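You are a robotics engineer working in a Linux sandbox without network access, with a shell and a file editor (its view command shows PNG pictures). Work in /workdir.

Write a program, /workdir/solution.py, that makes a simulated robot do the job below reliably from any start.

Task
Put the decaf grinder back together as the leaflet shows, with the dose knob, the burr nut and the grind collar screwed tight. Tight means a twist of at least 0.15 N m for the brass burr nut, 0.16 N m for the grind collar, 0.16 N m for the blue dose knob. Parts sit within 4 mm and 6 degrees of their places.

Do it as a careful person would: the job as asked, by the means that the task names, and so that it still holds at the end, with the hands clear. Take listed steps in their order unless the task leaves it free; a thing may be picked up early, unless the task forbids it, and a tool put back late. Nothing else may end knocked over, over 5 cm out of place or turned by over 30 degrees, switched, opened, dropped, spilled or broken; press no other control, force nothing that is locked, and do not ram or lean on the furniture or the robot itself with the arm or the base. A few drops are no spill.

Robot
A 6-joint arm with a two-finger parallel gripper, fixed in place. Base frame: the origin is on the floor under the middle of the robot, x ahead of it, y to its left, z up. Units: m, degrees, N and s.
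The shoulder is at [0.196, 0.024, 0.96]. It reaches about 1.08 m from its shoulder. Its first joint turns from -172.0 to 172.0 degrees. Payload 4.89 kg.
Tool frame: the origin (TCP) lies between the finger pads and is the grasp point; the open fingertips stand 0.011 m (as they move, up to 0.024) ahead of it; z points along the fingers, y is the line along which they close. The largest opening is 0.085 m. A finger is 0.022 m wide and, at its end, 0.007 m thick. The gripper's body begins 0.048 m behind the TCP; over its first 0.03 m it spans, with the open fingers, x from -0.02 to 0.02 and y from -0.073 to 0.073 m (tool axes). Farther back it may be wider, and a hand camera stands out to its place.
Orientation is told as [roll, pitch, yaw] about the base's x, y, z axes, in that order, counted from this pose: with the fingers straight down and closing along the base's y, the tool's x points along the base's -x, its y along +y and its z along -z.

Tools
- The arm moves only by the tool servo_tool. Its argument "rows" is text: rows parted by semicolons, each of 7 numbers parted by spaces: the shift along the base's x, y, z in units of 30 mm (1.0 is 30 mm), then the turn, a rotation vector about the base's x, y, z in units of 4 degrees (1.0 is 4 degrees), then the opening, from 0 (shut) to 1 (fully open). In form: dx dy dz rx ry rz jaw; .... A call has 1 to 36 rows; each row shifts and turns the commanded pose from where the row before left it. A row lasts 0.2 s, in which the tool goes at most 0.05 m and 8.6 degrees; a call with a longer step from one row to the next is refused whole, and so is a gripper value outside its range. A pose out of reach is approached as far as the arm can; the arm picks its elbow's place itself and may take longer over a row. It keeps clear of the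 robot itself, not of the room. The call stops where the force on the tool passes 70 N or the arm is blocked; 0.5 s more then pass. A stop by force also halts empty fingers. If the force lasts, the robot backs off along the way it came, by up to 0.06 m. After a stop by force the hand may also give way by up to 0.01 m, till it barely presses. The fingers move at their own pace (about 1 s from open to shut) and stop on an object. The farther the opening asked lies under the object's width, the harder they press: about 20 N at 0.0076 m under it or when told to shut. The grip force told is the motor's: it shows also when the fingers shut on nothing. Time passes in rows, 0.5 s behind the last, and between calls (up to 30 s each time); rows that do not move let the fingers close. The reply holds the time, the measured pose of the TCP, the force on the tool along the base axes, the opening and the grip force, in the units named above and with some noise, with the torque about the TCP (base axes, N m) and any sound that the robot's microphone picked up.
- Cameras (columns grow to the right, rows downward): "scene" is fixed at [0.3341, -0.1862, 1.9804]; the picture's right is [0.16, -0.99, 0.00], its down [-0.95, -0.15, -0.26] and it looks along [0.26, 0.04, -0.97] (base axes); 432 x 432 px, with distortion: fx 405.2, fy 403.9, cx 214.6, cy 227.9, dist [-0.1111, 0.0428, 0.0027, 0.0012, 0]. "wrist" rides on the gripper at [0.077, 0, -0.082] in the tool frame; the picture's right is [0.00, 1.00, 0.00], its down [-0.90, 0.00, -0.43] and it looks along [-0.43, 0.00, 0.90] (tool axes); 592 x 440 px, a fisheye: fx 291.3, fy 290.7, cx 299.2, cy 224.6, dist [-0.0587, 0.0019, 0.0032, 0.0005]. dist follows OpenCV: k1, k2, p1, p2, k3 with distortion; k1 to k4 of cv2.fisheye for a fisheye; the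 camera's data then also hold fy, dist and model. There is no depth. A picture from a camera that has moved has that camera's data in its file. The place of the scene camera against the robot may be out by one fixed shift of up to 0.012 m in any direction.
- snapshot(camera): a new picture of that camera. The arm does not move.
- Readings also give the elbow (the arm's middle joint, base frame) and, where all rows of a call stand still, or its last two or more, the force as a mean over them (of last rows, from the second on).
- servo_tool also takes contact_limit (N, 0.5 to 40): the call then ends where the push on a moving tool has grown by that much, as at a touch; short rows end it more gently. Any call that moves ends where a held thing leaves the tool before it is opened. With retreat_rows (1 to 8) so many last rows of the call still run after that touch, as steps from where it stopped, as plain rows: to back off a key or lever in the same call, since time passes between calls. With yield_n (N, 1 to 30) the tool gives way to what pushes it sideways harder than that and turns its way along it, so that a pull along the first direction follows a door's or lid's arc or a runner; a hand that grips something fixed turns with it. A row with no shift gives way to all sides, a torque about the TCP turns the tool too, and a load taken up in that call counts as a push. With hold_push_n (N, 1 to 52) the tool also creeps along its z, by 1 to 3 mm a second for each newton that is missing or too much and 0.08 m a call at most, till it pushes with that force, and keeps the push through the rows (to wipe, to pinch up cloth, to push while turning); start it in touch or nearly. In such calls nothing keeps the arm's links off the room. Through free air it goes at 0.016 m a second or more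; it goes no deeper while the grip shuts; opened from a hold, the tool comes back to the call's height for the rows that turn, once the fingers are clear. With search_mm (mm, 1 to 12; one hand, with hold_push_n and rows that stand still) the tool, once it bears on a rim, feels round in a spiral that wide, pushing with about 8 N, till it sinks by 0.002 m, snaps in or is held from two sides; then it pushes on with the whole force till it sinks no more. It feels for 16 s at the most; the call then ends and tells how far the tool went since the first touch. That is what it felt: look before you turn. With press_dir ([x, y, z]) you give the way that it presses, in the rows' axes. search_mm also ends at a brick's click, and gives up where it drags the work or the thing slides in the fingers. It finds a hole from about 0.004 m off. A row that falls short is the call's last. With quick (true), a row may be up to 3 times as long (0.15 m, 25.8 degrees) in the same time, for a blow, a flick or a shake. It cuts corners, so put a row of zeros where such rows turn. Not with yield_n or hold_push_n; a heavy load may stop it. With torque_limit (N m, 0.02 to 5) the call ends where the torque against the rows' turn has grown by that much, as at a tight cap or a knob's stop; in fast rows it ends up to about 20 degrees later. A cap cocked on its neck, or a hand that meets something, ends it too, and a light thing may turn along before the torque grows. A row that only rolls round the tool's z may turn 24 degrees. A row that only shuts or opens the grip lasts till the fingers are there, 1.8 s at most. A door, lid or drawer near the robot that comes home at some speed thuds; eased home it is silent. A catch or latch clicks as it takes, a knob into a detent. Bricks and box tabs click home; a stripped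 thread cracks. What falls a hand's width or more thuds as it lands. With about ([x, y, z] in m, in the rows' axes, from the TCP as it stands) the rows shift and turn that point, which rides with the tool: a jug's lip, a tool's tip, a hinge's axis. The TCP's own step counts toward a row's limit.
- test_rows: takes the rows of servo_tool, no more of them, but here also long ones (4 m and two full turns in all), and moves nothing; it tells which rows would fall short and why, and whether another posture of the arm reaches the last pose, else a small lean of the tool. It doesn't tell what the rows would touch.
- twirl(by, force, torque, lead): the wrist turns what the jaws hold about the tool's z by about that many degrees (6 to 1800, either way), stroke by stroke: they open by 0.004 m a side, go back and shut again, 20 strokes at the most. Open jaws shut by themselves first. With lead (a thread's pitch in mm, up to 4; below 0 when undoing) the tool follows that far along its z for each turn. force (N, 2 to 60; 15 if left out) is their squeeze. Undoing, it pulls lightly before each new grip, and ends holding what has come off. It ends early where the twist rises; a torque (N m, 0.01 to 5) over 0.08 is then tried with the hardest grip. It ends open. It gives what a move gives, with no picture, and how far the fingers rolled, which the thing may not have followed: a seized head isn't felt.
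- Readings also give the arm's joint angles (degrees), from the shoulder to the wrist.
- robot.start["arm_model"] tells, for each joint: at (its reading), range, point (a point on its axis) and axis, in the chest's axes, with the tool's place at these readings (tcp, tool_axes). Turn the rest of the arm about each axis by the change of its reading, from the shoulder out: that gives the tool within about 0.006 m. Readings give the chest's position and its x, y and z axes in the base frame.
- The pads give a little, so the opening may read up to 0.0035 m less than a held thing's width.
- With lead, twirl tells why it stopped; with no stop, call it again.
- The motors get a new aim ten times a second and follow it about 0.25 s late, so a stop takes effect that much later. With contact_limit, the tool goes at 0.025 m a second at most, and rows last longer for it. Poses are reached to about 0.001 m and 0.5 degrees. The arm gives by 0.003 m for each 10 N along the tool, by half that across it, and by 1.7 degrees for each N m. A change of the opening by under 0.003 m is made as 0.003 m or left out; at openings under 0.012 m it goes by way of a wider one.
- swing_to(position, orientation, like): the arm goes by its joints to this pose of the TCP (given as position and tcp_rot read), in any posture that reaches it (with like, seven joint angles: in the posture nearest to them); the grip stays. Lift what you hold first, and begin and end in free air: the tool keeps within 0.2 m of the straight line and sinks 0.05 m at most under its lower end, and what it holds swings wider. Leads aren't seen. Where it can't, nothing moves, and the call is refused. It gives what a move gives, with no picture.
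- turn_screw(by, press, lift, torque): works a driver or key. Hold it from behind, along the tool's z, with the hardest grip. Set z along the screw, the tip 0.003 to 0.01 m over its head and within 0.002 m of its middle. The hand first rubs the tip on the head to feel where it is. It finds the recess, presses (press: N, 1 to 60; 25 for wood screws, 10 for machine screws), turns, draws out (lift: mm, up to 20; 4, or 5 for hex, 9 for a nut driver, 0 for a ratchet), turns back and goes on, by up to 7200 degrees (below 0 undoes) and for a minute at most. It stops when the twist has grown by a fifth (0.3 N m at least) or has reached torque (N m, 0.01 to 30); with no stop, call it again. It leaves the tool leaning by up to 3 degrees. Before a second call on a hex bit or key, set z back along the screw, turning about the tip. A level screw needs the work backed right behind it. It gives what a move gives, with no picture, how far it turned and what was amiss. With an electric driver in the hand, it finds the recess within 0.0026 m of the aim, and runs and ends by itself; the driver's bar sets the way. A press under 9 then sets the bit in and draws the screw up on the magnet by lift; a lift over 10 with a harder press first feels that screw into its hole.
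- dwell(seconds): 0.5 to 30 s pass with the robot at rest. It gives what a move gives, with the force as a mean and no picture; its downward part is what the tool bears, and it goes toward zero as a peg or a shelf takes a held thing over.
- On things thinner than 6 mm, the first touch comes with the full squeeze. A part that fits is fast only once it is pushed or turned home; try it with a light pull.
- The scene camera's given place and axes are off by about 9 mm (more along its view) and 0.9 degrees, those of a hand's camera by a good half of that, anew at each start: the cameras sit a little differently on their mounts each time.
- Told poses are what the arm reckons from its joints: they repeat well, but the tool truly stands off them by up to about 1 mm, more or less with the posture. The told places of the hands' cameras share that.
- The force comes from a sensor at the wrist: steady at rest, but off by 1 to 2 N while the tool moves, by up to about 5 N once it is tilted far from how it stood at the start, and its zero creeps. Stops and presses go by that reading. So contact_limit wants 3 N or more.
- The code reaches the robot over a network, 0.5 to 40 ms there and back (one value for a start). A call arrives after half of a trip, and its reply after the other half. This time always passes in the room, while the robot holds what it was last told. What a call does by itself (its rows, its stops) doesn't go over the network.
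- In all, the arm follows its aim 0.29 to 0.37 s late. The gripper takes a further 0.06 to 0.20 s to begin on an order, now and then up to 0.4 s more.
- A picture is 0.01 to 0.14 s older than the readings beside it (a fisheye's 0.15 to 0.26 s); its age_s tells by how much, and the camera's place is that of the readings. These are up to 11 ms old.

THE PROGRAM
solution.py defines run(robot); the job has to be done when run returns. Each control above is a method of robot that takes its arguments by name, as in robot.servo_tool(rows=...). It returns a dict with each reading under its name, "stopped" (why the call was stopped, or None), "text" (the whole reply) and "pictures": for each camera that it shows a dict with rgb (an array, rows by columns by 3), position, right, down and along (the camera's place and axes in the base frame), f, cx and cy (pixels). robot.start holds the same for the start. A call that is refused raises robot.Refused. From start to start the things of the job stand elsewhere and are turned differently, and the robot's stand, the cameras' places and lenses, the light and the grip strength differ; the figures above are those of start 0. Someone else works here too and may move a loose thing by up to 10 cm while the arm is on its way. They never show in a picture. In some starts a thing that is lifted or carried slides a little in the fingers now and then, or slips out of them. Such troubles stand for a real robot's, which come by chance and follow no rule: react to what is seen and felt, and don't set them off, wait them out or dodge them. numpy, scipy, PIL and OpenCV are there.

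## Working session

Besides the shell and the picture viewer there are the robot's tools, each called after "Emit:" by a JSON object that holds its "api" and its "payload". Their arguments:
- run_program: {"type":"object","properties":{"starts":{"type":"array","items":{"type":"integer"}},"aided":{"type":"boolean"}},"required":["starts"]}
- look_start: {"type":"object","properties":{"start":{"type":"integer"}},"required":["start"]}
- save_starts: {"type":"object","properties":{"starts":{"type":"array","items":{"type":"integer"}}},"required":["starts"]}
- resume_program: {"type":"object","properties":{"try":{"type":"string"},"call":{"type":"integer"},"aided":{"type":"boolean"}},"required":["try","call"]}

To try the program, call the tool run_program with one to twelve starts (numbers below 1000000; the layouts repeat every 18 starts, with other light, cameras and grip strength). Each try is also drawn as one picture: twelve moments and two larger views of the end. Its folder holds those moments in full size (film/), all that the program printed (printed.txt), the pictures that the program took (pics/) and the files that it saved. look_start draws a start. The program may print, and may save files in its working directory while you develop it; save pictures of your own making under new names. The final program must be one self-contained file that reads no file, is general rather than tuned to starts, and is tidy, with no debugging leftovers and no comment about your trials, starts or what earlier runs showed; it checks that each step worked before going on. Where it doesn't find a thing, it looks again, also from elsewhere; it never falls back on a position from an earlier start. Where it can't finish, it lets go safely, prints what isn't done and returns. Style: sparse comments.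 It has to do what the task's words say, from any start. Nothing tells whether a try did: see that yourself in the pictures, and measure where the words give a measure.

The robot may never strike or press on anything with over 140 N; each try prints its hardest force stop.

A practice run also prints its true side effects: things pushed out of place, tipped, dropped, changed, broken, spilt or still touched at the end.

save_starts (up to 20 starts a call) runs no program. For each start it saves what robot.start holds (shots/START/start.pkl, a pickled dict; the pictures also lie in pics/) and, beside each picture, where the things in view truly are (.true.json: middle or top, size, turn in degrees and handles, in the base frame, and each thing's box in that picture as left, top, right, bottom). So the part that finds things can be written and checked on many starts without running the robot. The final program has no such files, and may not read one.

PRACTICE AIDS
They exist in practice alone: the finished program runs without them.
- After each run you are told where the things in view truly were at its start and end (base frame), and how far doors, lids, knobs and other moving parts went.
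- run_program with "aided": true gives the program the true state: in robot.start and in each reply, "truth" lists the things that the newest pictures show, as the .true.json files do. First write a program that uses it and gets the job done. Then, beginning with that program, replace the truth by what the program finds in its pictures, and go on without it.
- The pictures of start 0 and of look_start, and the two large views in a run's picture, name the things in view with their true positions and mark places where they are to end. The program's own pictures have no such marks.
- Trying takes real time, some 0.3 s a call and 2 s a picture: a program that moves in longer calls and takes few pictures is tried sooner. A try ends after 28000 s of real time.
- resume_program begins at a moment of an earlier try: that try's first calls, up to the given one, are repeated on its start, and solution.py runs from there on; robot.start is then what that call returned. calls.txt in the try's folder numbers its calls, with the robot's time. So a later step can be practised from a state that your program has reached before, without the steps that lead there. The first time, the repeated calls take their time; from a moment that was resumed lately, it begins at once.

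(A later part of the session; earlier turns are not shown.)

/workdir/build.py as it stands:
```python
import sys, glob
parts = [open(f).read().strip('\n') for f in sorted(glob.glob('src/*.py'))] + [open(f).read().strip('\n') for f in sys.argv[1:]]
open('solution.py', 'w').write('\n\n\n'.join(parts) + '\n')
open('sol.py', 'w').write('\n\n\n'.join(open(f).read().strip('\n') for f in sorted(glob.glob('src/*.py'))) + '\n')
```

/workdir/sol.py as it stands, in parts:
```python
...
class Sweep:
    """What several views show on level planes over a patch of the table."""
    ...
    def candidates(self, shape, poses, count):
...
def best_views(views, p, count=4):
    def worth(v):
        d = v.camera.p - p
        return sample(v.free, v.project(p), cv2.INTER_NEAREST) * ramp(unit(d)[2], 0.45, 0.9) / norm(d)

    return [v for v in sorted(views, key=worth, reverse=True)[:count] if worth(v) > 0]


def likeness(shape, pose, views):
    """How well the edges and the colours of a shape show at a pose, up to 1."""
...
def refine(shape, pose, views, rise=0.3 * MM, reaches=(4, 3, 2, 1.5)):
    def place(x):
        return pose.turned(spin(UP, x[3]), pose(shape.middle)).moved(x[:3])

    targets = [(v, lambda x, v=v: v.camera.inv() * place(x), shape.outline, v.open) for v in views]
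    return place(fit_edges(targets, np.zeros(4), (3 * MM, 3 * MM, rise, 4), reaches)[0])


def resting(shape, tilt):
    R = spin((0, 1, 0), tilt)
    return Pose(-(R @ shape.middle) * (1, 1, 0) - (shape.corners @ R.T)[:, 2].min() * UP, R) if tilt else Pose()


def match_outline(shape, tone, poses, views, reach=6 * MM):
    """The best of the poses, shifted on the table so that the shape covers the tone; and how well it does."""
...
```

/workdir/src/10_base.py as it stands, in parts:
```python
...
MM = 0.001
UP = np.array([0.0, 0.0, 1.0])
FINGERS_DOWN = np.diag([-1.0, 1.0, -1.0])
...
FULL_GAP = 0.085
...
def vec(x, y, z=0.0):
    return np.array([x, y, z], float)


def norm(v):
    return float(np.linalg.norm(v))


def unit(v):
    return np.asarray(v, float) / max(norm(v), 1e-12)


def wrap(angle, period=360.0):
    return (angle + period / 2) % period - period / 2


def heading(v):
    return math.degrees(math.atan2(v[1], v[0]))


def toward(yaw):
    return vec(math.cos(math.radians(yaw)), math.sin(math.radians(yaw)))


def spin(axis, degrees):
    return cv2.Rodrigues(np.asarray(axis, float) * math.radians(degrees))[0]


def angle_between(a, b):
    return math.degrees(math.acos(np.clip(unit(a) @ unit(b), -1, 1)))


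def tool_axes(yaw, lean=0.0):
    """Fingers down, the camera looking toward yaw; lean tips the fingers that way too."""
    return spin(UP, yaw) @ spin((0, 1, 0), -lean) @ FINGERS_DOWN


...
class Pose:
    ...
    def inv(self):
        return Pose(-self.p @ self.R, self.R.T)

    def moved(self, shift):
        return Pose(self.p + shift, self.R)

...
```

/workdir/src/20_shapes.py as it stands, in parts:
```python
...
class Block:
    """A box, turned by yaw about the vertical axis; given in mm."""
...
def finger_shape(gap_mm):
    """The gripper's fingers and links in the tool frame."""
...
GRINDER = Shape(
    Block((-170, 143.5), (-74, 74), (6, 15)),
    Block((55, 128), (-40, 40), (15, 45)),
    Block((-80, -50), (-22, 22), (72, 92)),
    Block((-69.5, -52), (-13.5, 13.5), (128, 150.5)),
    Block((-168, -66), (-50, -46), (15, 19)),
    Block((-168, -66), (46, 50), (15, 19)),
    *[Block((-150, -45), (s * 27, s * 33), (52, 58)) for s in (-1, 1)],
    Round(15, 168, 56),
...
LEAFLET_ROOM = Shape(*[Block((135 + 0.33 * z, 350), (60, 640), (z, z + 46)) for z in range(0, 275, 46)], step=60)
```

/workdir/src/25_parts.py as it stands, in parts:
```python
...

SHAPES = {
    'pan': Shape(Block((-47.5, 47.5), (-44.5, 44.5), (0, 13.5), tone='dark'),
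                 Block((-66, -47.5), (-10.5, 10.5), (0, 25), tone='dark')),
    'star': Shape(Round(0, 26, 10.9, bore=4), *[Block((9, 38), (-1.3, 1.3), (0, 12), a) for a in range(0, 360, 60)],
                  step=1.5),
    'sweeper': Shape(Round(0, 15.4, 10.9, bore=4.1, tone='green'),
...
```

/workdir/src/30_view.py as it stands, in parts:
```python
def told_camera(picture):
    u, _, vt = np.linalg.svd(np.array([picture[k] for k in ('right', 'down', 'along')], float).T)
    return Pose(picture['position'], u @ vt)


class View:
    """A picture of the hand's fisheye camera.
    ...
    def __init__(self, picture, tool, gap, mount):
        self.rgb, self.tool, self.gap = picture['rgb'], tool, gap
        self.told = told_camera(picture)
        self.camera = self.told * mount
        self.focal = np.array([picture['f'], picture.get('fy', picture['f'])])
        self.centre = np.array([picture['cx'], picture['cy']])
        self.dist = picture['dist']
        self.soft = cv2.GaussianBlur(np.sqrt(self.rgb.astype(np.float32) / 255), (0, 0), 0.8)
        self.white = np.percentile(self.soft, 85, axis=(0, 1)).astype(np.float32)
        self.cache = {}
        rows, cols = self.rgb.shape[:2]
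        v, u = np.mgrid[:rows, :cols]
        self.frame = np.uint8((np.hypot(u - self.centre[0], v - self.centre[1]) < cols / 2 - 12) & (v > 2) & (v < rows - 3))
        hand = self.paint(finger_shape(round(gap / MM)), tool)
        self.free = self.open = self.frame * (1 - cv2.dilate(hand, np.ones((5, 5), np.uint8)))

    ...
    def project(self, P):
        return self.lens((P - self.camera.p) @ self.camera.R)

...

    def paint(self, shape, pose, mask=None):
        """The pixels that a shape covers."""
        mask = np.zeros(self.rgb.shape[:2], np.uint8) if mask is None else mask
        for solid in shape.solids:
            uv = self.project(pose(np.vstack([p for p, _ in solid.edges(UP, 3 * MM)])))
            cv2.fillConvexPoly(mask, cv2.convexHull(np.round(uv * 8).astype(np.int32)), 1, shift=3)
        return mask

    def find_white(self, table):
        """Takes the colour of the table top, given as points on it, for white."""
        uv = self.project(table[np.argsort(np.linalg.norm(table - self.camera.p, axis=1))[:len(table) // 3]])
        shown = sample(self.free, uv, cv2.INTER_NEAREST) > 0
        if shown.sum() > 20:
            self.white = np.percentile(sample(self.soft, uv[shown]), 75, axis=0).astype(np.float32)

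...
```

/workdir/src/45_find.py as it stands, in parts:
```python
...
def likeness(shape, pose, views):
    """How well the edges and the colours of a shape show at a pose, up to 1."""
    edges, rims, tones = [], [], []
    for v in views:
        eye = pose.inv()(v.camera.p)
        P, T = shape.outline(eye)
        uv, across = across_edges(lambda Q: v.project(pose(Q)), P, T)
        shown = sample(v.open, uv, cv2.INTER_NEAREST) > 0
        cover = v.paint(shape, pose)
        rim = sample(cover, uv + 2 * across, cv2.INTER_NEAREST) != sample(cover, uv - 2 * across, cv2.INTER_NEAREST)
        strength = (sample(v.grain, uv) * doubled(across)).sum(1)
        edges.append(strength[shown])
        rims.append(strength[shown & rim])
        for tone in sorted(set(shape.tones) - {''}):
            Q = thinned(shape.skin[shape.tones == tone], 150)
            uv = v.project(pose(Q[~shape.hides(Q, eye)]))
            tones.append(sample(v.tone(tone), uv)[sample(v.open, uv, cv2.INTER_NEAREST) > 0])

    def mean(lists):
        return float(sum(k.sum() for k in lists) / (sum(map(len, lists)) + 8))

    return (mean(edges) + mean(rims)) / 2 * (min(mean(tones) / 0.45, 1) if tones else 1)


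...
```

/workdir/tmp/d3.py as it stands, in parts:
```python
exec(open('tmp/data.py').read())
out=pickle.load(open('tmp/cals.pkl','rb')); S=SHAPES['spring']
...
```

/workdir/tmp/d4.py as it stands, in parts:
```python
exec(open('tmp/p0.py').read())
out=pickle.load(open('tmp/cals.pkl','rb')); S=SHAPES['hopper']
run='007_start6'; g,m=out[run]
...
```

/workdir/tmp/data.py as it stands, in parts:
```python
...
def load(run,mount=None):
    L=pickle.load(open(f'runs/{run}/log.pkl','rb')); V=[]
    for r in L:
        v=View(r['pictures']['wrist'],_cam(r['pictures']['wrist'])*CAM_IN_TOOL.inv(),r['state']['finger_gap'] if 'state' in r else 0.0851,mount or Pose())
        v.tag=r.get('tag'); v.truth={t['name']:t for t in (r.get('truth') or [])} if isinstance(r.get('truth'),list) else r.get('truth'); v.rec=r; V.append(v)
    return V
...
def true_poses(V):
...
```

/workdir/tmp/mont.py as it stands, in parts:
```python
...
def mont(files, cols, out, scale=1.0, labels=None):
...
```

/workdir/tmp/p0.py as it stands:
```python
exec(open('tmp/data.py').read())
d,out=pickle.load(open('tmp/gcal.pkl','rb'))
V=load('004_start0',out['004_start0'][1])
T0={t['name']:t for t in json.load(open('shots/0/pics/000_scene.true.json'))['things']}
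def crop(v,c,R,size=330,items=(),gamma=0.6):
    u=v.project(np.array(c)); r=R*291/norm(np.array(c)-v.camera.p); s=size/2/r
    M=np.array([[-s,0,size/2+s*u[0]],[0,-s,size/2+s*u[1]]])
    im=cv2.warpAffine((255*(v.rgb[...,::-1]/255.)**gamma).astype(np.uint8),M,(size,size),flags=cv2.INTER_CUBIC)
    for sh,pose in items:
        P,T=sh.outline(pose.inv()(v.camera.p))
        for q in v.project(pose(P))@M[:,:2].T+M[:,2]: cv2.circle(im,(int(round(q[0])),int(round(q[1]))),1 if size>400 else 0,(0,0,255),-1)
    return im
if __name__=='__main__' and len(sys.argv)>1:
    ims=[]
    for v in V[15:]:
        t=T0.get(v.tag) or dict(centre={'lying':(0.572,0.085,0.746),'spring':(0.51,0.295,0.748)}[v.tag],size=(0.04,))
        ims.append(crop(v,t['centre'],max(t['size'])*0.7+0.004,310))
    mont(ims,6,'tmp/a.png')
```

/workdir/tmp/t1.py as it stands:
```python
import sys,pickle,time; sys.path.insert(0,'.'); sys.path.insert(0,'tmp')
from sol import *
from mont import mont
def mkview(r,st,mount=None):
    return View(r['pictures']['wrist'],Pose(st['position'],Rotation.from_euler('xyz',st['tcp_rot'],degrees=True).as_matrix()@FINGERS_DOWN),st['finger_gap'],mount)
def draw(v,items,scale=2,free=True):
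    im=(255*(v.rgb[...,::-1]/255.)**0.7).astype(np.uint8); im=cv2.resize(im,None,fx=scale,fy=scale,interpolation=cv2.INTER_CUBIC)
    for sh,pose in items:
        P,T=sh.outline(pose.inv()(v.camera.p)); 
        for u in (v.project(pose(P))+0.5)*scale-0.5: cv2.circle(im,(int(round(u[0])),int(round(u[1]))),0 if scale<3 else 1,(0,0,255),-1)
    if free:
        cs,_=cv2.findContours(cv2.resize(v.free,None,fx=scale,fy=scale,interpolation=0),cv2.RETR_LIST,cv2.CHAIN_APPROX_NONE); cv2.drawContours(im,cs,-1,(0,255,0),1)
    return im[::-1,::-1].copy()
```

```bash
cd /workdir && git init -q 2>/dev/null
rm -f src/50_hand.py
cat > src/50_arm.py <<'E'
SHOULDER = vec(0.06, 0, 0.96)
TWIST_RANGE = 168


class Posture:
    """How the arm stands, elbow up, for a pose of the tool."""
    UPPER, FORE = 0.425, 0.392

    def __init__(self, tool):
        self.wrist, self.axis = tool.p - 0.242 * tool.axis, tool.axis
        out = (self.wrist - SHOULDER) * (1, 1, 0)
        self.bearing = heading(out) - math.degrees(math.asin(0.134 / max(norm(out), 0.134)))
        self.ahead, self.side = toward(self.bearing), toward(self.bearing + 90)
        back = unit(np.cross(self.side, tool.axis))
        self.knuckle = self.wrist + 0.1 * back
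        self.span = math.hypot((self.knuckle - SHOULDER) @ self.ahead, self.knuckle[2] - SHOULDER[2])
        self.twist = math.degrees(math.atan2(np.cross(tool.R[:, 0], back) @ tool.axis, back @ tool.R[:, 0]))
        self.in_reach = 0.2 < self.span < self.UPPER + self.FORE - 0.004
        self.sound = self.in_reach and abs(self.twist) < TWIST_RANGE and abs(self.side @ tool.axis) < 0.9

    def balls(self):
        """Centres and radii of balls that cover the forearm and the wrist."""
        end = self.knuckle - 0.127 * self.side
        cosine = (self.UPPER ** 2 + self.span ** 2 - self.FORE ** 2) / (2 * self.UPPER * self.span)
        rise = math.asin((end[2] - SHOULDER[2]) / self.span) + math.acos(np.clip(cosine, -1, 1))
        elbow = SHOULDER + self.UPPER * (math.cos(rise) * self.ahead + math.sin(rise) * UP)
        centres = [*np.linspace(elbow, end, 8), (end + self.knuckle) / 2, self.knuckle, self.wrist,
                   self.wrist + 0.06 * self.axis]
        return np.array(centres), np.array([48] * 7 + [60, 50, 62, 60, 46]) * MM


def within_reach(pose):
    """The pose, drawn toward the shoulder until the arm reaches it."""
    for _ in range(100):
        posture = Posture(pose)
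        if posture.in_reach:
            break
        pose = pose.moved(posture.ahead * math.copysign(5 * MM, 0.5 - posture.span))
    return pose


def split_turn(R):
    """A tool orientation as the rotation vector that tips it and the yaw before that."""
    tip = unit(np.cross(-UP, R[:, 2])) * math.radians(angle_between(-UP, R[:, 2]))
    return tip, heading((cv2.Rodrigues(-tip)[0] @ R @ FINGERS_DOWN)[:, 0])


def between(a, b, step=0.048, turn=8.0):
    """Poses that lead straight from a to b, never rolling the wrist past its end."""
    tips, yaws = [], []
    for pose in (a, b):
        (tip, yaw), posture = split_turn(pose.R), Posture(pose)
        tips.append(tip)
        yaws.append(posture.bearing + posture.twist + wrap(yaw - posture.bearing - posture.twist))
    swing = math.degrees(norm(tips[1] - tips[0])) + abs(yaws[1] - yaws[0])
    n = max(1, math.ceil(norm(b.p - a.p) / step), math.ceil(swing / turn))
    return [Pose(a.p + t * (b.p - a.p),
                 cv2.Rodrigues(tips[0] + t * (tips[1] - tips[0]))[0] @ tool_axes(yaws[0] + t * (yaws[1] - yaws[0])))
            for t in np.arange(1, n + 1) / n]
E
cat > src/55_hand.py <<'E'
STILL = np.zeros(6)


def row(shift=(0, 0, 0), turn=(0, 0, 0)):
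    return np.r_[np.asarray(shift) / 0.03, np.asarray(turn) / 4]


class Hand:
    """Moves the tool and takes its pictures."""

    def __init__(self, robot):
        self.robot, self.reading = robot, robot.start
        self.jaw, self.mount = 1.0, Pose()
        self.from_camera = told_camera(robot.start['pictures']['wrist']).inv() * self.pose

    @property
    def pose(self):
        R = Rotation.from_euler('xyz', self.reading['tcp_rot'], degrees=True).as_matrix()
        return Pose(self.reading['position'], R @ FINGERS_DOWN)

    @property
    def gap(self):
        return self.reading['finger_gap']

    def look(self):
        picture = self.robot.snapshot(camera='wrist')['pictures']['wrist']
        return View(picture, told_camera(picture) * self.from_camera, self.gap, self.mount)

    def send(self, rows, **options):
        """Runs the rows; returns why they stopped, if they did."""
        for i in range(0, len(rows), 36):
            text = '; '.join(' '.join(f'{v:.5f}' for v in (*r, self.jaw)) for r in rows[i:i + 36])
            self.reading = self.robot.servo_tool(rows=text, **options)
            if self.reading['stopped']:
                break
        return self.reading['stopped']

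    def move(self, *poses, step=0.048, rest=3, **options):
        rows, last = [], self.pose
        for pose in poses:
            for now in between(last, pose, step):
                rows.append(row(now.p - last.p, Rotation.from_matrix(now.R @ last.R.T).as_rotvec(degrees=True)))
                last = now
            rows.append(STILL)
        return self.send(rows[:-1] + [STILL] * rest, **options)

    def shift(self, by, step=0.02, rest=0, **options):
        n = max(1, math.ceil(norm(by) / step))
        return self.send([row(by / n)] * n + [STILL] * rest, **options)

    def settle(self, pose, point, tolerance=0.35 * MM):
        """Brings the tool to a pose despite the joints' friction; point, in the tool frame, matters most."""
        for _ in range(5):
            miss = pose(point) - self.pose(point)
            turn = Rotation.from_matrix(pose.R @ self.pose.R.T).magnitude()
            if norm(miss[:2]) < tolerance and abs(miss[2]) < 1.5 * MM and turn < math.radians(0.5):
                return None
            stopped = self.move(pose, step=0.01, rest=1)
            if stopped:
                return stopped

    def set_gap(self, gap):
        self.jaw = float(np.clip(gap / FULL_GAP, 0, 1))
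        return self.send([STILL])

    def roll(self, degrees, **options):
        n = max(1, math.ceil(abs(degrees) / 23.5))
        return self.send([row(turn=self.pose.axis * degrees / n)] * n + [STILL], **options)

    def twirl(self, **options):
        self.reading = self.robot.twirl(**options)
        self.jaw = self.gap / FULL_GAP
        return self.reading['stopped']
E
python3 - <<'E'
import re
s=open('/workdir/src/20_shapes.py').read()
s=s.replace("""    Block((-170, 143.5), (-74, 74), (6, 15)),""","""    Block((-170, 143.5), (-74, 74), (6, 15)),""")
s=s.replace("(s * 27, s * 33), (52, 58))","(s * 27, s * 33), (53.5, 59))")
open('/workdir/src/20_shapes.py','w').write(s)
s=open('/workdir/src/25_parts.py').read()
s=s.replace("""SHAPES = {
""","""SHAPES = {
    'grinder': GRINDER,
    'leaflet': LEAFLET_ROOM,
""")
s+='''
# The turn, in degrees, after which a thing looks the same again; the other things are round.
PERIODS = {'pan': 360, 'star': 60, 'sweeper': 180, 'carrier': 120, 'board': 180}
'''
s=s.replace("'board': 180}","'board': 360}")
open('/workdir/src/25_parts.py','w').write(s)
E
cat > src/47_scene.py <<'E'
SUPPORTS = {'board': ('pin', 'spring'), 'stand': ('hopper',)}
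BY_SIZE = (('board', 'pan', 'ring', 'doser lid', 'burr', 'carrier', 'collar', 'hopper', 'hopper lid', 'star'),
           ('stand', 'sweeper', 'knob', 'nut', 'pin', 'guard'), ('spring',))
TILTS = {'hopper': (0, 60.5), 'spring': (0, 90)}
TABLE_X, TABLE_Y = (-0.32, 0.34), (-0.62, 0.62)


def kind_of(name):
    return name.rstrip(' 123')


def ways_to_rest(kind):
    """The poses in which a thing may rest on the table, about the origin."""
    shape, poses = SHAPES[kind], []
    for tilt in TILTS.get(kind, (0,)):
        period = PERIODS.get(kind, 1) if tilt == 0 else 180 if kind == 'spring' else 360
        step = min(math.degrees(4.5 * MM / shape.radius), 15) * (2 if tilt and kind == 'hopper' else 1)
        poses += [Pose(R=spin(UP, yaw)) * resting(shape, tilt) for yaw in np.arange(0, period, step)]
    return poses


class Thing:
    def __init__(self, kind, pose, loose=True):
        self.kind, self.shape, self.pose, self.loose = kind, SHAPES[kind], pose, loose

    @property
    def centre(self):
        return self.pose(self.shape.middle)

    def distance(self, P):
        return self.shape.distance((P - self.pose.p) @ self.pose.R)

    def overlaps(self, other):
        if self.kind in SUPPORTS.get(other.kind, ()) or other.kind in SUPPORTS.get(self.kind, ()):
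            return False
        return any(cv2.pointPolygonTest(a.footprint(), tuple(b.centre[:2]), True) > -0.8 * b.girth()
                   for a, b in ((self, other), (other, self)))

    def footprint(self):
        return cv2.convexHull(np.float32(self.pose(self.shape.corners)[:, :2]))

    def girth(self):
        return cv2.pointPolygonTest(self.footprint(), tuple(self.centre[:2]), True)


class Scene:
    """Where the things stand, as far as is known."""

    def __init__(self, grinder):
        self.frame, self.table = grinder, grinder.p[2]
        self.things = {kind: Thing(kind, grinder, loose=False) for kind in ('grinder', 'leaflet')}
        x, y = np.meshgrid(np.arange(-0.26, 0.14, 0.02), np.arange(-0.58, 0.58, 0.02))
        self.tabletop = grinder(np.c_[x.ravel(), y.ravel(), 0 * x.ravel()])

    def clearance(self, points, radii, skip=(), enough=0.03):
        """The least distance of some balls from the things."""
        room = enough
        for name, thing in self.things.items():
            near = np.linalg.norm(points - thing.centre, axis=1) - radii < thing.shape.radius + room
            if name not in skip and near.any():
                room = min(room, (thing.distance(points[near]) - radii[near]).min())
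        return room

    def floor(self, p):
        board = self.things.get('board')
        on_board = board and cv2.pointPolygonTest(board.footprint(), tuple(p[:2]), True) > -2 * MM
        return self.table + (8 * MM if on_board else 0)

    def mask(self, view, skip=()):
        """Closes the parts of a picture that show known things."""
        covered = np.zeros_like(view.free)
        for name, thing in self.things.items():
            if name not in skip and name not in ('leaflet', *SUPPORTS):
                view.paint(thing.shape, thing.pose, covered)
        view.open = view.free * (1 - cv2.dilate(covered, np.ones((3, 3), np.uint8)))

    def examine(self, kind, pose, views):
        """How well a thing that rests about so shows in the views, and its better pose."""
        shape = SHAPES[kind]
        middle, bottom = pose(shape.middle), pose(shape.corners)[:, 2].min()
        floor = self.table if kind in SUPPORTS else self.floor(middle)
        views = best_views(views, middle)
        if not views:
            return 0.0, pose
        if kind == 'spring':
            return match_outline(shape, 'coil', [Pose((*middle[:2], floor)) * k for k in ways_to_rest(kind)], views)
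        levels = (floor, floor + 5 * MM) if kind == 'hopper' and pose.tilt < 10 else (floor,)
        poses = [refine(shape, pose.moved((z - bottom) * UP), views, reaches=(6, 4, 3, 2, 1.5)) for z in levels]
        return max(((likeness(shape, k, views), k) for k in poses), key=lambda found: found[0])

    def find(self, names, views, xs=TABLE_X, ys=TABLE_Y):
        """Looks for things on a patch of the table, the large ones first so that they can be masked."""
        for kinds in BY_SIZE:
            wanted = [name for name in names if kind_of(name) in kinds]
            if not wanted:
                continue
            for view in views:
                self.mask(view)
            sweep = Sweep(views, self.frame, xs, ys)
            found = [(*self.examine(kind, pose, views), kind) for kind in sorted(set(map(kind_of, wanted)))
                     for _, pose in sweep.candidates(SHAPES[kind], ways_to_rest(kind), 7 if kind == 'spring' else 4)]
            for score, pose, kind in sorted(found, key=lambda f: -f[0]):
                thing = Thing(kind, pose)
                name = next((n for n in wanted if kind_of(n) == kind and n not in self.things), None)
                if name and score > 0.35 and not any(thing.overlaps(t) for n, t in self.things.items() if n != 'leaflet'):
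                    thing.score = score
                    self.things[name] = thing
E
python3 build.py
cat > tmp/e1.py <<'E'
exec(open('tmp/data.py').read())
out=pickle.load(open('tmp/cals.pkl','rb'))
ALL=[k for g in BY_SIZE for k in g if k!='spring']+['spring 1','spring 2','spring 3']
_ex=Scene.examine; EX=[]
def ex(self,kind,pose,views):
    r=_ex(self,kind,pose,views); EX.append((kind,)+r); return r
Scene.examine=ex
res={}
for run,(g,m) in out.items():
    if sys.argv[1:] and not any(run.endswith('t'+a) for a in sys.argv[1:]): continue
    V=load(run,m); TP=true_poses(V); V=[v for v in V if v.tag!='over']
    sc=Scene(g); t0=time.time(); EX.clear()
    for v in V: v.find_white(sc.tabletop)
    sc.find(ALL,V); o=''
    for n in ALL:
        t=sc.things.get(n)
        if t is None: o+=f' {n}:MISSING'; continue
        d,q,tt=min([(norm((np.array(tt['centre']) if tt['tilt'] else q(t.shape.middle))[:2]-t.centre[:2]),q,tt) for k,q,tt in TP if k==t.kind] or [(9,t.pose,{'tilt':0})],key=lambda a:a[0])
        f=max([s for k,s,p in EX if k==t.kind and not any(k==kk and norm((p(t.shape.middle)-tt['centre'])[:2])<0.025 for kk,_,tt in TP)] or [0])
        o+=f' {n[:3]+n[-1]}:{t.score:.2f}/{f:.2f}'+(f' d{d*1000:.0f}' if d>0.002 else '')+(f' z{(t.pose.p[2]-q.p[2])*1000:.0f}' if abs(t.pose.p[2]-q.p[2])>0.0025 and not tt['tilt'] else '')+(f' T{t.pose.tilt:.0f}' if abs(t.pose.tilt-tt['tilt'])>5 else '')
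    print(run,round(time.time()-t0),o); res[run]={n:(t.kind,t.pose.p,t.pose.R) for n,t in sc.things.items()}
pickle.dump(res,open('tmp/scenes%s.pkl'%''.join(sys.argv[1:]),'wb'))
E
(python3 tmp/e1.py 1 6 15 0 2 > tmp/o1.txt 2>&1 &) ; python3 tmp/e1.py 3 4 5 7 8 9; sleep 5; cat tmp/o1.txt
```

```text
008_start3 46  boad:0.67/0.67 d9000 pann:0.82/0.26 d3 ring:0.60/0.49 doser lid:MISSING burr:0.72/0.34 carr:0.47/0.17 colr:0.82/0.25 hopr:0.69/0.28 hopd:0.87/0.43 star:0.44/0.19 stad:0.81/0.81 d9000 swer:0.69/0.32 knob:0.85/0.01 nutt:0.80/0.29 pinn:0.75/0.38 guad:0.79/0.05 spr1:0.92/0.90 d2 spr2:0.90/0.90 d93 spr3:0.83/0.90 z4 T90
008_start4 54  boad:0.61/0.61 d9000 pann:0.82/0.28 d3 ring:0.52/0.45 dosd:0.88/0.48 burr:0.82/0.37 carr:0.49/0.11 colr:0.83/0.22 hopr:0.77/0.13 hopd:0.91/0.40 star:0.53/0.16 stad:0.76/0.76 d9000 swer:0.73/0.42 knob:0.86/0.03 nutt:0.86/0.49 pinn:0.72/0.45 guad:0.77/0.17 spr1:0.92/0.80 d4 z4 T90 spr2:0.89/0.80 d3 z4 T90 spr3:0.87/0.80 d2 z4 T90
008_start5 54  boad:0.70/0.70 d9000 pann:0.82/0.25 ring:0.61/0.40 dosd:0.85/0.44 burr:0.82/0.32 carr:0.47/0.16 colr:0.83/0.20 hopr:0.67/0.28 hopd:0.91/0.43 star:0.50/0.18 stad:0.82/0.82 d9000 swer:0.72/0.41 knob:0.88/0.03 nutt:0.83/0.60 pinn:0.78/0.32 guad:0.72/0.08 d2 spr1:0.94/0.88 spr2:0.90/0.88 z4 T90 spr3:0.90/0.88
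008_start7 36  boad:0.72/0.72 d9000 pann:0.83/0.23 ring:0.55/0.36 dosd:0.85/0.33 burr:0.87/0.35 carr:0.49/0.11 d16 colr:0.81/0.13 hopr:0.69/0.23 hopd:0.89/0.37 star:0.46/0.24 stad:0.81/0.81 d9000 swer:0.70/0.19 knob:0.85/0.03 nutt:0.90/0.32 pinn:0.76/0.41 guad:0.75/0.11 spr1:0.93/0.87 spr2:0.91/0.87 spr3:0.87/0.87 d121 z7
008_start8 40  boad:0.74/0.74 d9000 pann:0.84/0.23 ring:0.64/0.39 dosd:0.88/0.43 burr:0.74/0.34 carr:0.49/0.16 colr:0.83/0.24 hopr:0.72/0.30 hopd:0.88/0.45 star:0.50/0.18 stad:0.80/0.80 d9000 swer:0.75/0.40 knob:0.87/0.01 nutt:0.85/0.55 pinn:0.73/0.30 guad:0.73/0.21 spr1:0.93/0.87 spr2:0.93/0.87 spr3:0.93/0.87
008_start9 41  boad:0.69/0.69 d9000 pann:0.81/0.23 ring:0.64/0.34 dosd:0.86/0.44 burr:0.82/0.35 carr:0.47/0.16 d18 colr:0.79/0.22 hopr:0.68/0.37 hopd:0.81/0.45 star:0.59/0.22 stad:0.83/0.83 d9000 swer:0.71/0.39 knob:0.85/0.02 nutt:0.80/0.58 pinn:0.72/0.42 guad:0.78/0.05 spr1:0.94/0.87 spr2:0.93/0.87 spr3:0.91/0.87
007_start1 48  boad:0.67/0.67 d9000 pann:0.83/0.26 ring:0.68/0.35 dosd:0.85/0.44 burr:0.79/0.32 carr:0.52/0.12 colr:0.85/0.20 hopr:0.68/0.27 hopd:0.86/0.43 star:0.49/0.17 stad:0.81/0.81 d9000 swer:0.76/0.24 knob:0.86/0.01 nutt:0.81/0.51 pinn:0.44/0.44 d194 z-8 guad:0.82/0.21 spr1:0.93/0.82 spr2:0.93/0.82 spr3:0.89/0.82
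007_start15 50  boad:0.73/0.73 d9000 pann:0.81/0.19 ring:0.54/0.38 dosd:0.83/0.29 burr:0.86/0.30 carr:0.54/0.17 colr:0.81/0.15 hopr:0.72/0.01 hopd:0.89/0.36 star:0.46/0.21 stad:0.77/0.77 d9000 swer:0.76/0.40 knob:0.86/0.04 nutt:0.87/0.58 pinn:0.73/0.46 guad:0.76/0.04 spr1:0.93/0.85 spr2:0.91/0.85 spr3:0.90/0.85
007_start6 56  boad:0.71/0.71 d9000 pann:0.83/0.23 ring:0.55/0.41 dosd:0.79/0.30 burr:0.84/0.35 carr:0.45/0.15 colr:0.79/0.17 hopr:0.49/0.06 hopd:0.90/0.38 star:0.51/0.18 stad:0.76/0.76 d9000 swer:0.72/0.18 knob:0.83/0.00 nutt:0.84/0.31 pinn:0.79/0.17 guad:0.77/0.24 spr1:0.93/0.88 spr2:0.92/0.88 spr3:0.92/0.88 d4 z4 T90
008_start0 36  boad:0.70/0.70 d9000 pann:0.82/0.26 d3 ring:0.53/0.40 doser lid:MISSING burr:0.88/0.37 carr:0.47/0.11 d17 colr:0.79/0.20 hopr:0.73/0.32 hopd:0.88/0.44 star:0.44/0.16 stad:0.75/0.75 d9000 swer:0.70/0.31 knob:0.87/0.03 nutt:0.88/0.28 pinn:0.79/0.43 guad:0.82/0.01 spr1:0.91/0.83 d2 z5 T90 spr2:0.88/0.83 z5 T90 spr3:0.83/0.83 d53
008_start2 38  boad:0.70/0.70 d9000 pann:0.83/0.23 ring:0.56/0.34 dosd:0.86/0.35 burr:0.88/0.39 carr:0.46/0.14 colr:0.81/0.15 hopr:0.69/0.23 hopd:0.89/0.44 star:0.52/0.17 stad:0.81/0.81 d9000 swer:0.75/0.36 knob:0.86/0.02 nutt:0.86/0.23 pinn:0.80/0.39 guad:0.81/0.12 spr1:0.94/0.88 spr2:0.93/0.88 spr3:0.88/0.88 d43 z4 T90
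```

```bash
cd /workdir && cat > tmp/e2.py <<'E'
exec(open('tmp/data.py').read())
_a=sys.argv; sys.argv=sys.argv[:1]
exec(open('tmp/p0.py').read().split('if __name__')[0].split("T0=")[1].split('\n',1)[1]); sys.argv=_a
out=pickle.load(open('tmp/cals.pkl','rb'))
res={**pickle.load(open('tmp/scenes161502.pkl','rb')),**pickle.load(open('tmp/scenes345789.pkl','rb'))}
ims=[];lab=[]
for run in ('008_start3','008_start7','008_start0','008_start2','007_start1'):
    g,m=out[run]; V=load(run,m); TP=true_poses(V); V=[v for v in V if v.tag!='over']
    sc=Scene(g)
    for v in V: v.find_white(sc.tabletop)
    for n,(k,p,R) in res[run].items():
        if k not in('spring','leaflet','grinder'): sc.things[n]=Thing(k,Pose(p,R))
    for v in V: sc.mask(v)
    sw=Sweep(V,g,TABLE_X,TABLE_Y)
    C=sw.candidates(SHAPES['spring'],ways_to_rest('spring'),9)
    for s,p in C:
        c=p(SHAPES['spring'].middle); d=min(norm((np.array(tt['centre'])-c)[:2]) for k,_,tt in TP if k=='spring')
        v=best_views(V,c)[0]; ims.append(crop(v,c,0.025,170)); lab.append('%.2f %s'%(s,'OK' if d<0.012 else ''))
    print(run,[(k,np.round(g.inv()(tt['centre'])*1000).tolist()) for k,_,tt in TP if k in('spring','pin')])
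mont(ims,9,'tmp/a.png',1,lab)
E
python3 tmp/e2.py
```

```text
008_start3 [('spring', [-187.0, 223.0, 17.0]), ('pin', [-221.0, 225.0, 24.0]), ('spring', [-42.0, 261.0, 9.0]), ('spring', [-6.0, 133.0, 9.0])]
008_start7 [('spring', [-252.0, 44.0, 9.0]), ('spring', [-81.0, 235.0, 9.0]), ('spring', [-268.0, -0.0, 9.0]), ('pin', [-105.0, 292.0, 24.0])]
008_start0 [('spring', [-206.0, 394.0, 9.0]), ('pin', [-251.0, 184.0, 24.0]), ('spring', [-144.0, 185.0, 7.0]), ('spring', [-223.0, -58.0, 9.0])]
008_start2 [('spring', [-175.0, 188.0, 17.0]), ('pin', [-252.0, 112.0, 24.0]), ('spring', [-220.0, -30.0, 9.0]), ('spring', [18.0, 408.0, 9.0])]
007_start1 [('spring', [-241.0, 43.0, 8.0]), ('spring', [-205.0, -71.0, 8.0]), ('pin', [-134.0, 277.0, 31.0]), ('spring', [-202.0, 215.0, 8.0])]
```

View /workdir/tmp/a.png

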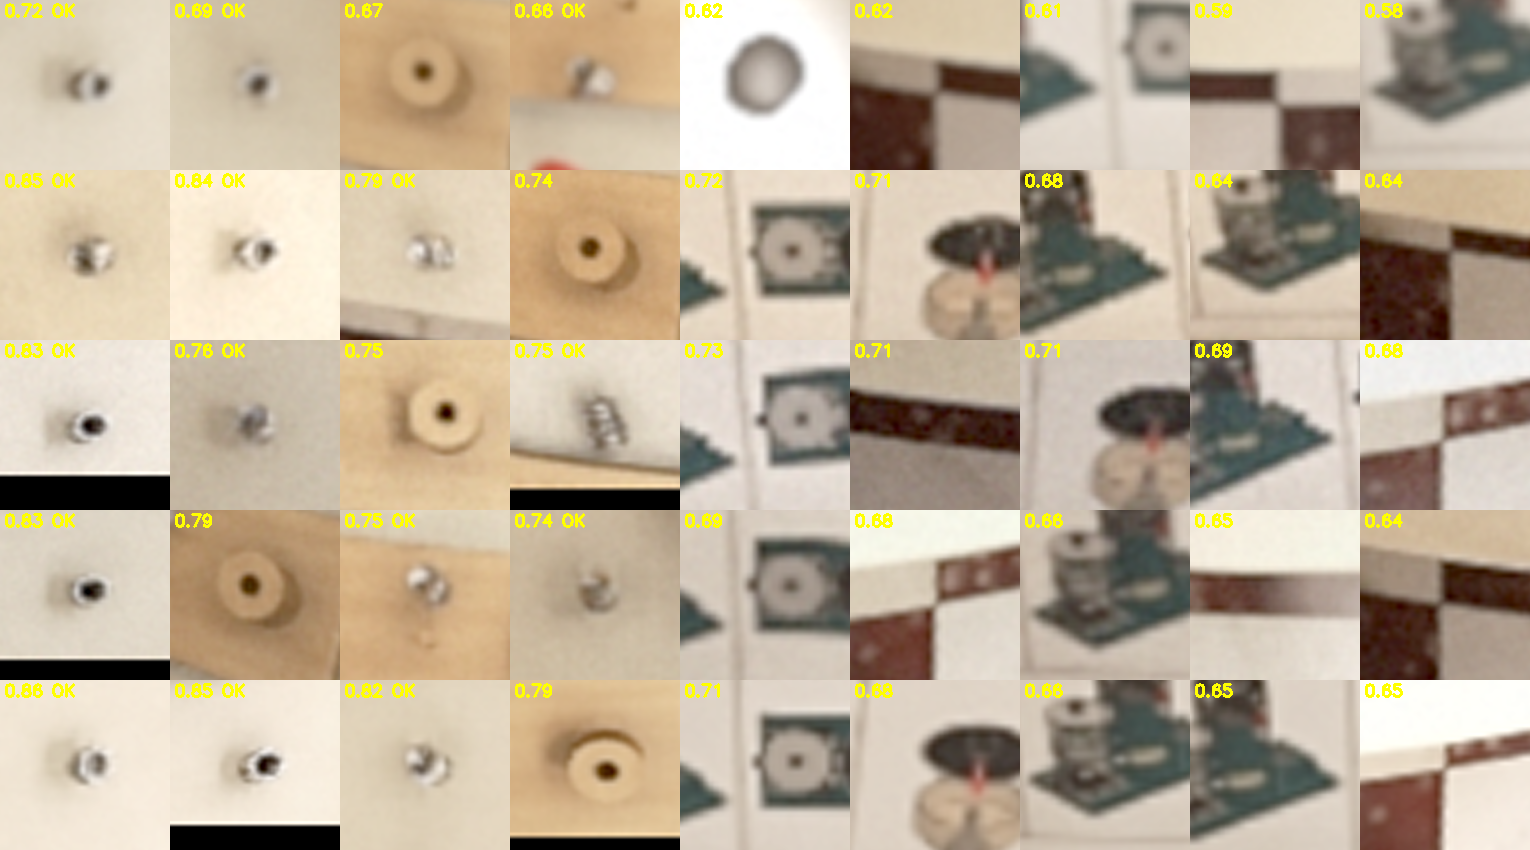

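```bash
cd /workdir && python3 - <<'E'
s=open('src/30_view.py').read()
s=s.replace('''    def paint(self, shape, pose, mask=None):
        """The pixels that a shape covers."""''','''    def paint(self, solids, pose, mask=None):
        """The pixels that some solids cover."""''').replace("for solid in shape.solids:\n            uv = self.project(pose(np","for solid in solids:\n            uv = self.project(pose(np").replace("self.paint(finger_shape(round(gap / MM)), tool)","self.paint(finger_shape(round(gap / MM)).solids, tool)")
open('src/30_view.py','w').write(s)
s=open('src/45_find.py').read()
s=s.replace("cover = v.paint(shape, pose)","cover = v.paint(shape.solids, pose)")
open('src/45_find.py','w').write(s)
s=open('src/47_scene.py').read()
s=s.replace("""            if name not in skip and name not in ('leaflet', *SUPPORTS):
                view.paint(thing.shape, thing.pose, covered)""","""            if name not in skip and name != 'leaflet':
                view.paint(thing.shape.solids[1:] if name in SUPPORTS else thing.shape.solids, thing.pose, covered)""")
s=s.replace("TABLE_X, TABLE_Y = (-0.32, 0.34), (-0.62, 0.62)","TABLE_X, TABLE_Y = (-0.29, 0.34), (-0.59, 0.59)")
i=s.index("    def find(self")
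s=s[:i]+'''    def find(self, names, views, xs=TABLE_X, ys=TABLE_Y):
        """Looks for things on a patch of the table, the large ones first so that they can be masked."""
        for kinds in BY_SIZE:
            for count in (3, 8):
                wanted = [name for name in names if kind_of(name) in kinds and name not in self.things]
                if wanted:
                    self.admit(wanted, self.propose(sorted(set(map(kind_of, wanted))), views, xs, ys, count))

    def propose(self, kinds, views, xs, ys, count):
        for view in views:
            self.mask(view)
        sweep, found = Sweep(views, self.frame, xs, ys), []
        for kind in kinds:
            poses = ways_to_rest(kind)
            if kind in SUPPORTS['board']:
                poses += [pose.moved(8 * MM * UP) for pose in poses]
            for rough, pose in sweep.candidates(SHAPES[kind], poses, count + 3 * (kind == 'spring')):
                score, pose = self.examine(kind, pose, views)
                found.append((score * rough if kind == 'spring' else score, Thing(kind, pose)))
        return sorted(found, key=lambda pair: -pair[0])

    def admit(self, names, found):
        for score, thing in found:
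            name = next((n for n in names if kind_of(n) == thing.kind and n not in self.things), None)
            crowded = any(thing.overlaps(t) for n, t in self.things.items() if n != 'leaflet')
            printed = self.things['leaflet'].distance(thing.centre) < -25 * MM
            if name and score > 0.38 and not crowded and not printed:
                thing.score = score
                self.things[name] = thing
'''
open('src/47_scene.py','w').write(s)
s=open('tmp/e1.py').read()
s=s.replace("norm((np.array(tt['centre']) if tt['tilt'] else q(t.shape.middle))[:2]-t.centre[:2])","norm((np.array(tt['centre'])-t.centre if tt['tilt'] or t.pose.tilt>5 else q.p-t.pose.p)[:2])").replace("if d>0.002","if 9>d>0.002")
open('tmp/e1.py','w').write(s)
E
python3 build.py
(python3 tmp/e1.py 1 6 15 0 2 > tmp/o1.txt 2>&1 &) ; python3 tmp/e1.py 3 4 5 7 8 9; sleep 5; cat tmp/o1.txt
```

```text
008_start3 38  boad:0.67/0.67 pann:0.82/0.26 d3 ring:0.60/0.49 dosd:0.82/0.30 burr:0.72/0.34 carr:0.47/0.17 colr:0.82/0.18 hopr:0.69/0.28 hopd:0.87/0.43 star:0.44/0.19 stad:0.81/0.81 swer:0.69/0.04 knob:0.85/0.01 nutt:0.80/0.14 pinn:0.75/-0.07 guad:0.79/0.11 spr1:0.67/0.41 d2 spr2:0.64/0.41 spr3:0.49/0.41
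008_start4 41  boad:0.61/0.61 pann:0.82/0.28 d3 ring:0.52/0.45 dosd:0.88/0.48 burr:0.82/0.30 carr:0.49/0.11 colr:0.83/0.13 hopr:0.77/0.10 hopd:0.91/0.40 star:0.53/0.15 stad:0.76/0.76 swer:0.73/0.12 knob:0.86/0.03 nutt:0.86/0.29 pinn:0.72/-0.05 guad:0.77/0.17 spr1:0.79/0.38 z4 T90 spr2:0.75/0.38 z4 T90 spr3:0.74/0.38 d3 z4 T90
008_start5 32  boad:0.70/0.70 pann:0.82/0.24 ring:0.61/0.40 dosd:0.85/0.44 burr:0.82/0.32 carr:0.47/0.13 colr:0.83/0.12 hopr:0.67/0.28 hopd:0.91/0.43 star:0.50/0.18 stad:0.82/0.82 swer:0.72/0.05 knob:0.88/0.03 nutt:0.83/0.15 pinn:0.78/-0.09 guad:0.72/0.15 d2 spr1:0.80/0.44 z4 T90 spr2:0.78/0.44 spr3:0.73/0.44
008_start7 30  boad:0.72/0.72 pann:0.83/0.23 ring:0.55/0.36 dosd:0.85/0.33 burr:0.87/0.35 carr:0.49/0.11 colr:0.81/0.13 hopr:0.69/0.23 hopd:0.89/0.33 star:0.46/0.16 stad:0.81/0.81 swer:0.70/0.09 knob:0.85/0.03 nutt:0.90/0.17 pinn:0.76/-0.04 guad:0.75/0.15 spr1:0.78/0.41 spr2:0.77/0.41 spr3:0.65/0.41
008_start8 22  boad:0.74/0.74 pann:0.84/0.23 ring:0.64/0.39 dosd:0.88/0.43 burr:0.74/0.34 carr:0.49/0.16 colr:0.83/0.24 hopr:0.72/0.27 hopd:0.88/0.45 star:0.50/0.18 stad:0.80/0.80 swer:0.75/0.10 knob:0.87/0.01 nutt:0.85/0.11 pinn:0.73/-0.03 guad:0.73/0.11 spr1:0.74/0.45 spr2:0.73/0.45 spr3:0.73/0.45
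008_start9 19  boad:0.69/0.69 pann:0.81/0.23 ring:0.64/0.34 dosd:0.86/0.44 burr:0.82/0.35 carr:0.47/0.16 colr:0.79/0.22 hopr:0.68/0.37 hopd:0.81/0.45 star:0.59/0.22 stad:0.83/0.83 swer:0.71/0.05 knob:0.85/0.01 nutt:0.80/0.12 pinn:0.72/-0.02 guad:0.78/0.18 spr1:0.72/0.43 spr2:0.72/0.43 spr3:0.72/0.43
007_start1 38  boad:0.67/0.67 pann:0.83/0.26 ring:0.68/0.35 dosd:0.85/0.26 burr:0.79/0.32 carr:0.52/0.10 colr:0.85/0.20 hopr:0.68/0.27 hopd:0.86/0.43 star:0.49/0.16 stad:0.81/0.81 swer:0.76/0.06 knob:0.86/0.01 nutt:0.81/0.22 pinn:0.71/-0.01 guad:0.82/0.15 spr1:0.79/0.40 spr2:0.79/0.40 spr3:0.73/0.40
007_start15 40  boad:0.73/0.73 pann:0.81/0.19 ring:0.54/0.38 dosd:0.83/0.29 burr:0.86/0.30 carr:0.54/0.17 colr:0.81/0.15 hopr:0.72/0.01 hopd:0.89/0.36 star:0.46/0.21 stad:0.77/0.77 swer:0.76/0.11 knob:0.86/0.04 nutt:0.87/0.28 pinn:0.73/-0.01 guad:0.76/0.13 spr1:0.81/0.37 spr2:0.72/0.37 spr3:0.70/0.37
007_start6 32  boad:0.71/0.71 pann:0.83/0.21 ring:0.55/0.41 dosd:0.79/0.30 burr:0.84/0.35 carr:0.45/0.11 colr:0.79/0.17 hopr:0.49/0.00 hopd:0.90/0.38 star:0.51/0.16 stad:0.76/0.76 swer:0.72/0.11 knob:0.83/0.00 nutt:0.84/0.29 pinn:0.79/-0.03 guad:0.77/0.14 spr1:0.72/0.38 spr2:0.71/0.38 spr3:0.65/0.38 d4 z4 T90
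008_start0 31  boad:0.70/0.70 pann:0.82/0.26 d3 ring:0.53/0.40 dosd:0.82/0.32 burr:0.88/0.37 carr:0.47/0.11 colr:0.79/0.08 hopr:0.73/0.27 hopd:0.88/0.44 star:0.44/0.16 stad:0.75/0.75 swer:0.70/0.08 knob:0.87/0.03 nutt:0.88/0.26 pinn:0.79/-0.05 guad:0.82/0.13 spr1:0.76/0.38 d2 z5 T90 spr2:0.67/0.38 z5 T90 spr3:0.61/0.38
008_start2 21  boad:0.70/0.70 pann:0.83/0.23 ring:0.56/0.34 dosd:0.86/0.35 burr:0.88/0.39 carr:0.46/0.11 colr:0.81/0.08 hopr:0.69/0.20 hopd:0.89/0.44 star:0.52/0.15 stad:0.81/0.81 swer:0.75/0.04 knob:0.86/0.02 nutt:0.86/0.12 pinn:0.80/-0.03 guad:0.81/0.12 spr1:0.77/0.41 spr2:0.76/0.41 spr3:0.70/0.41
```

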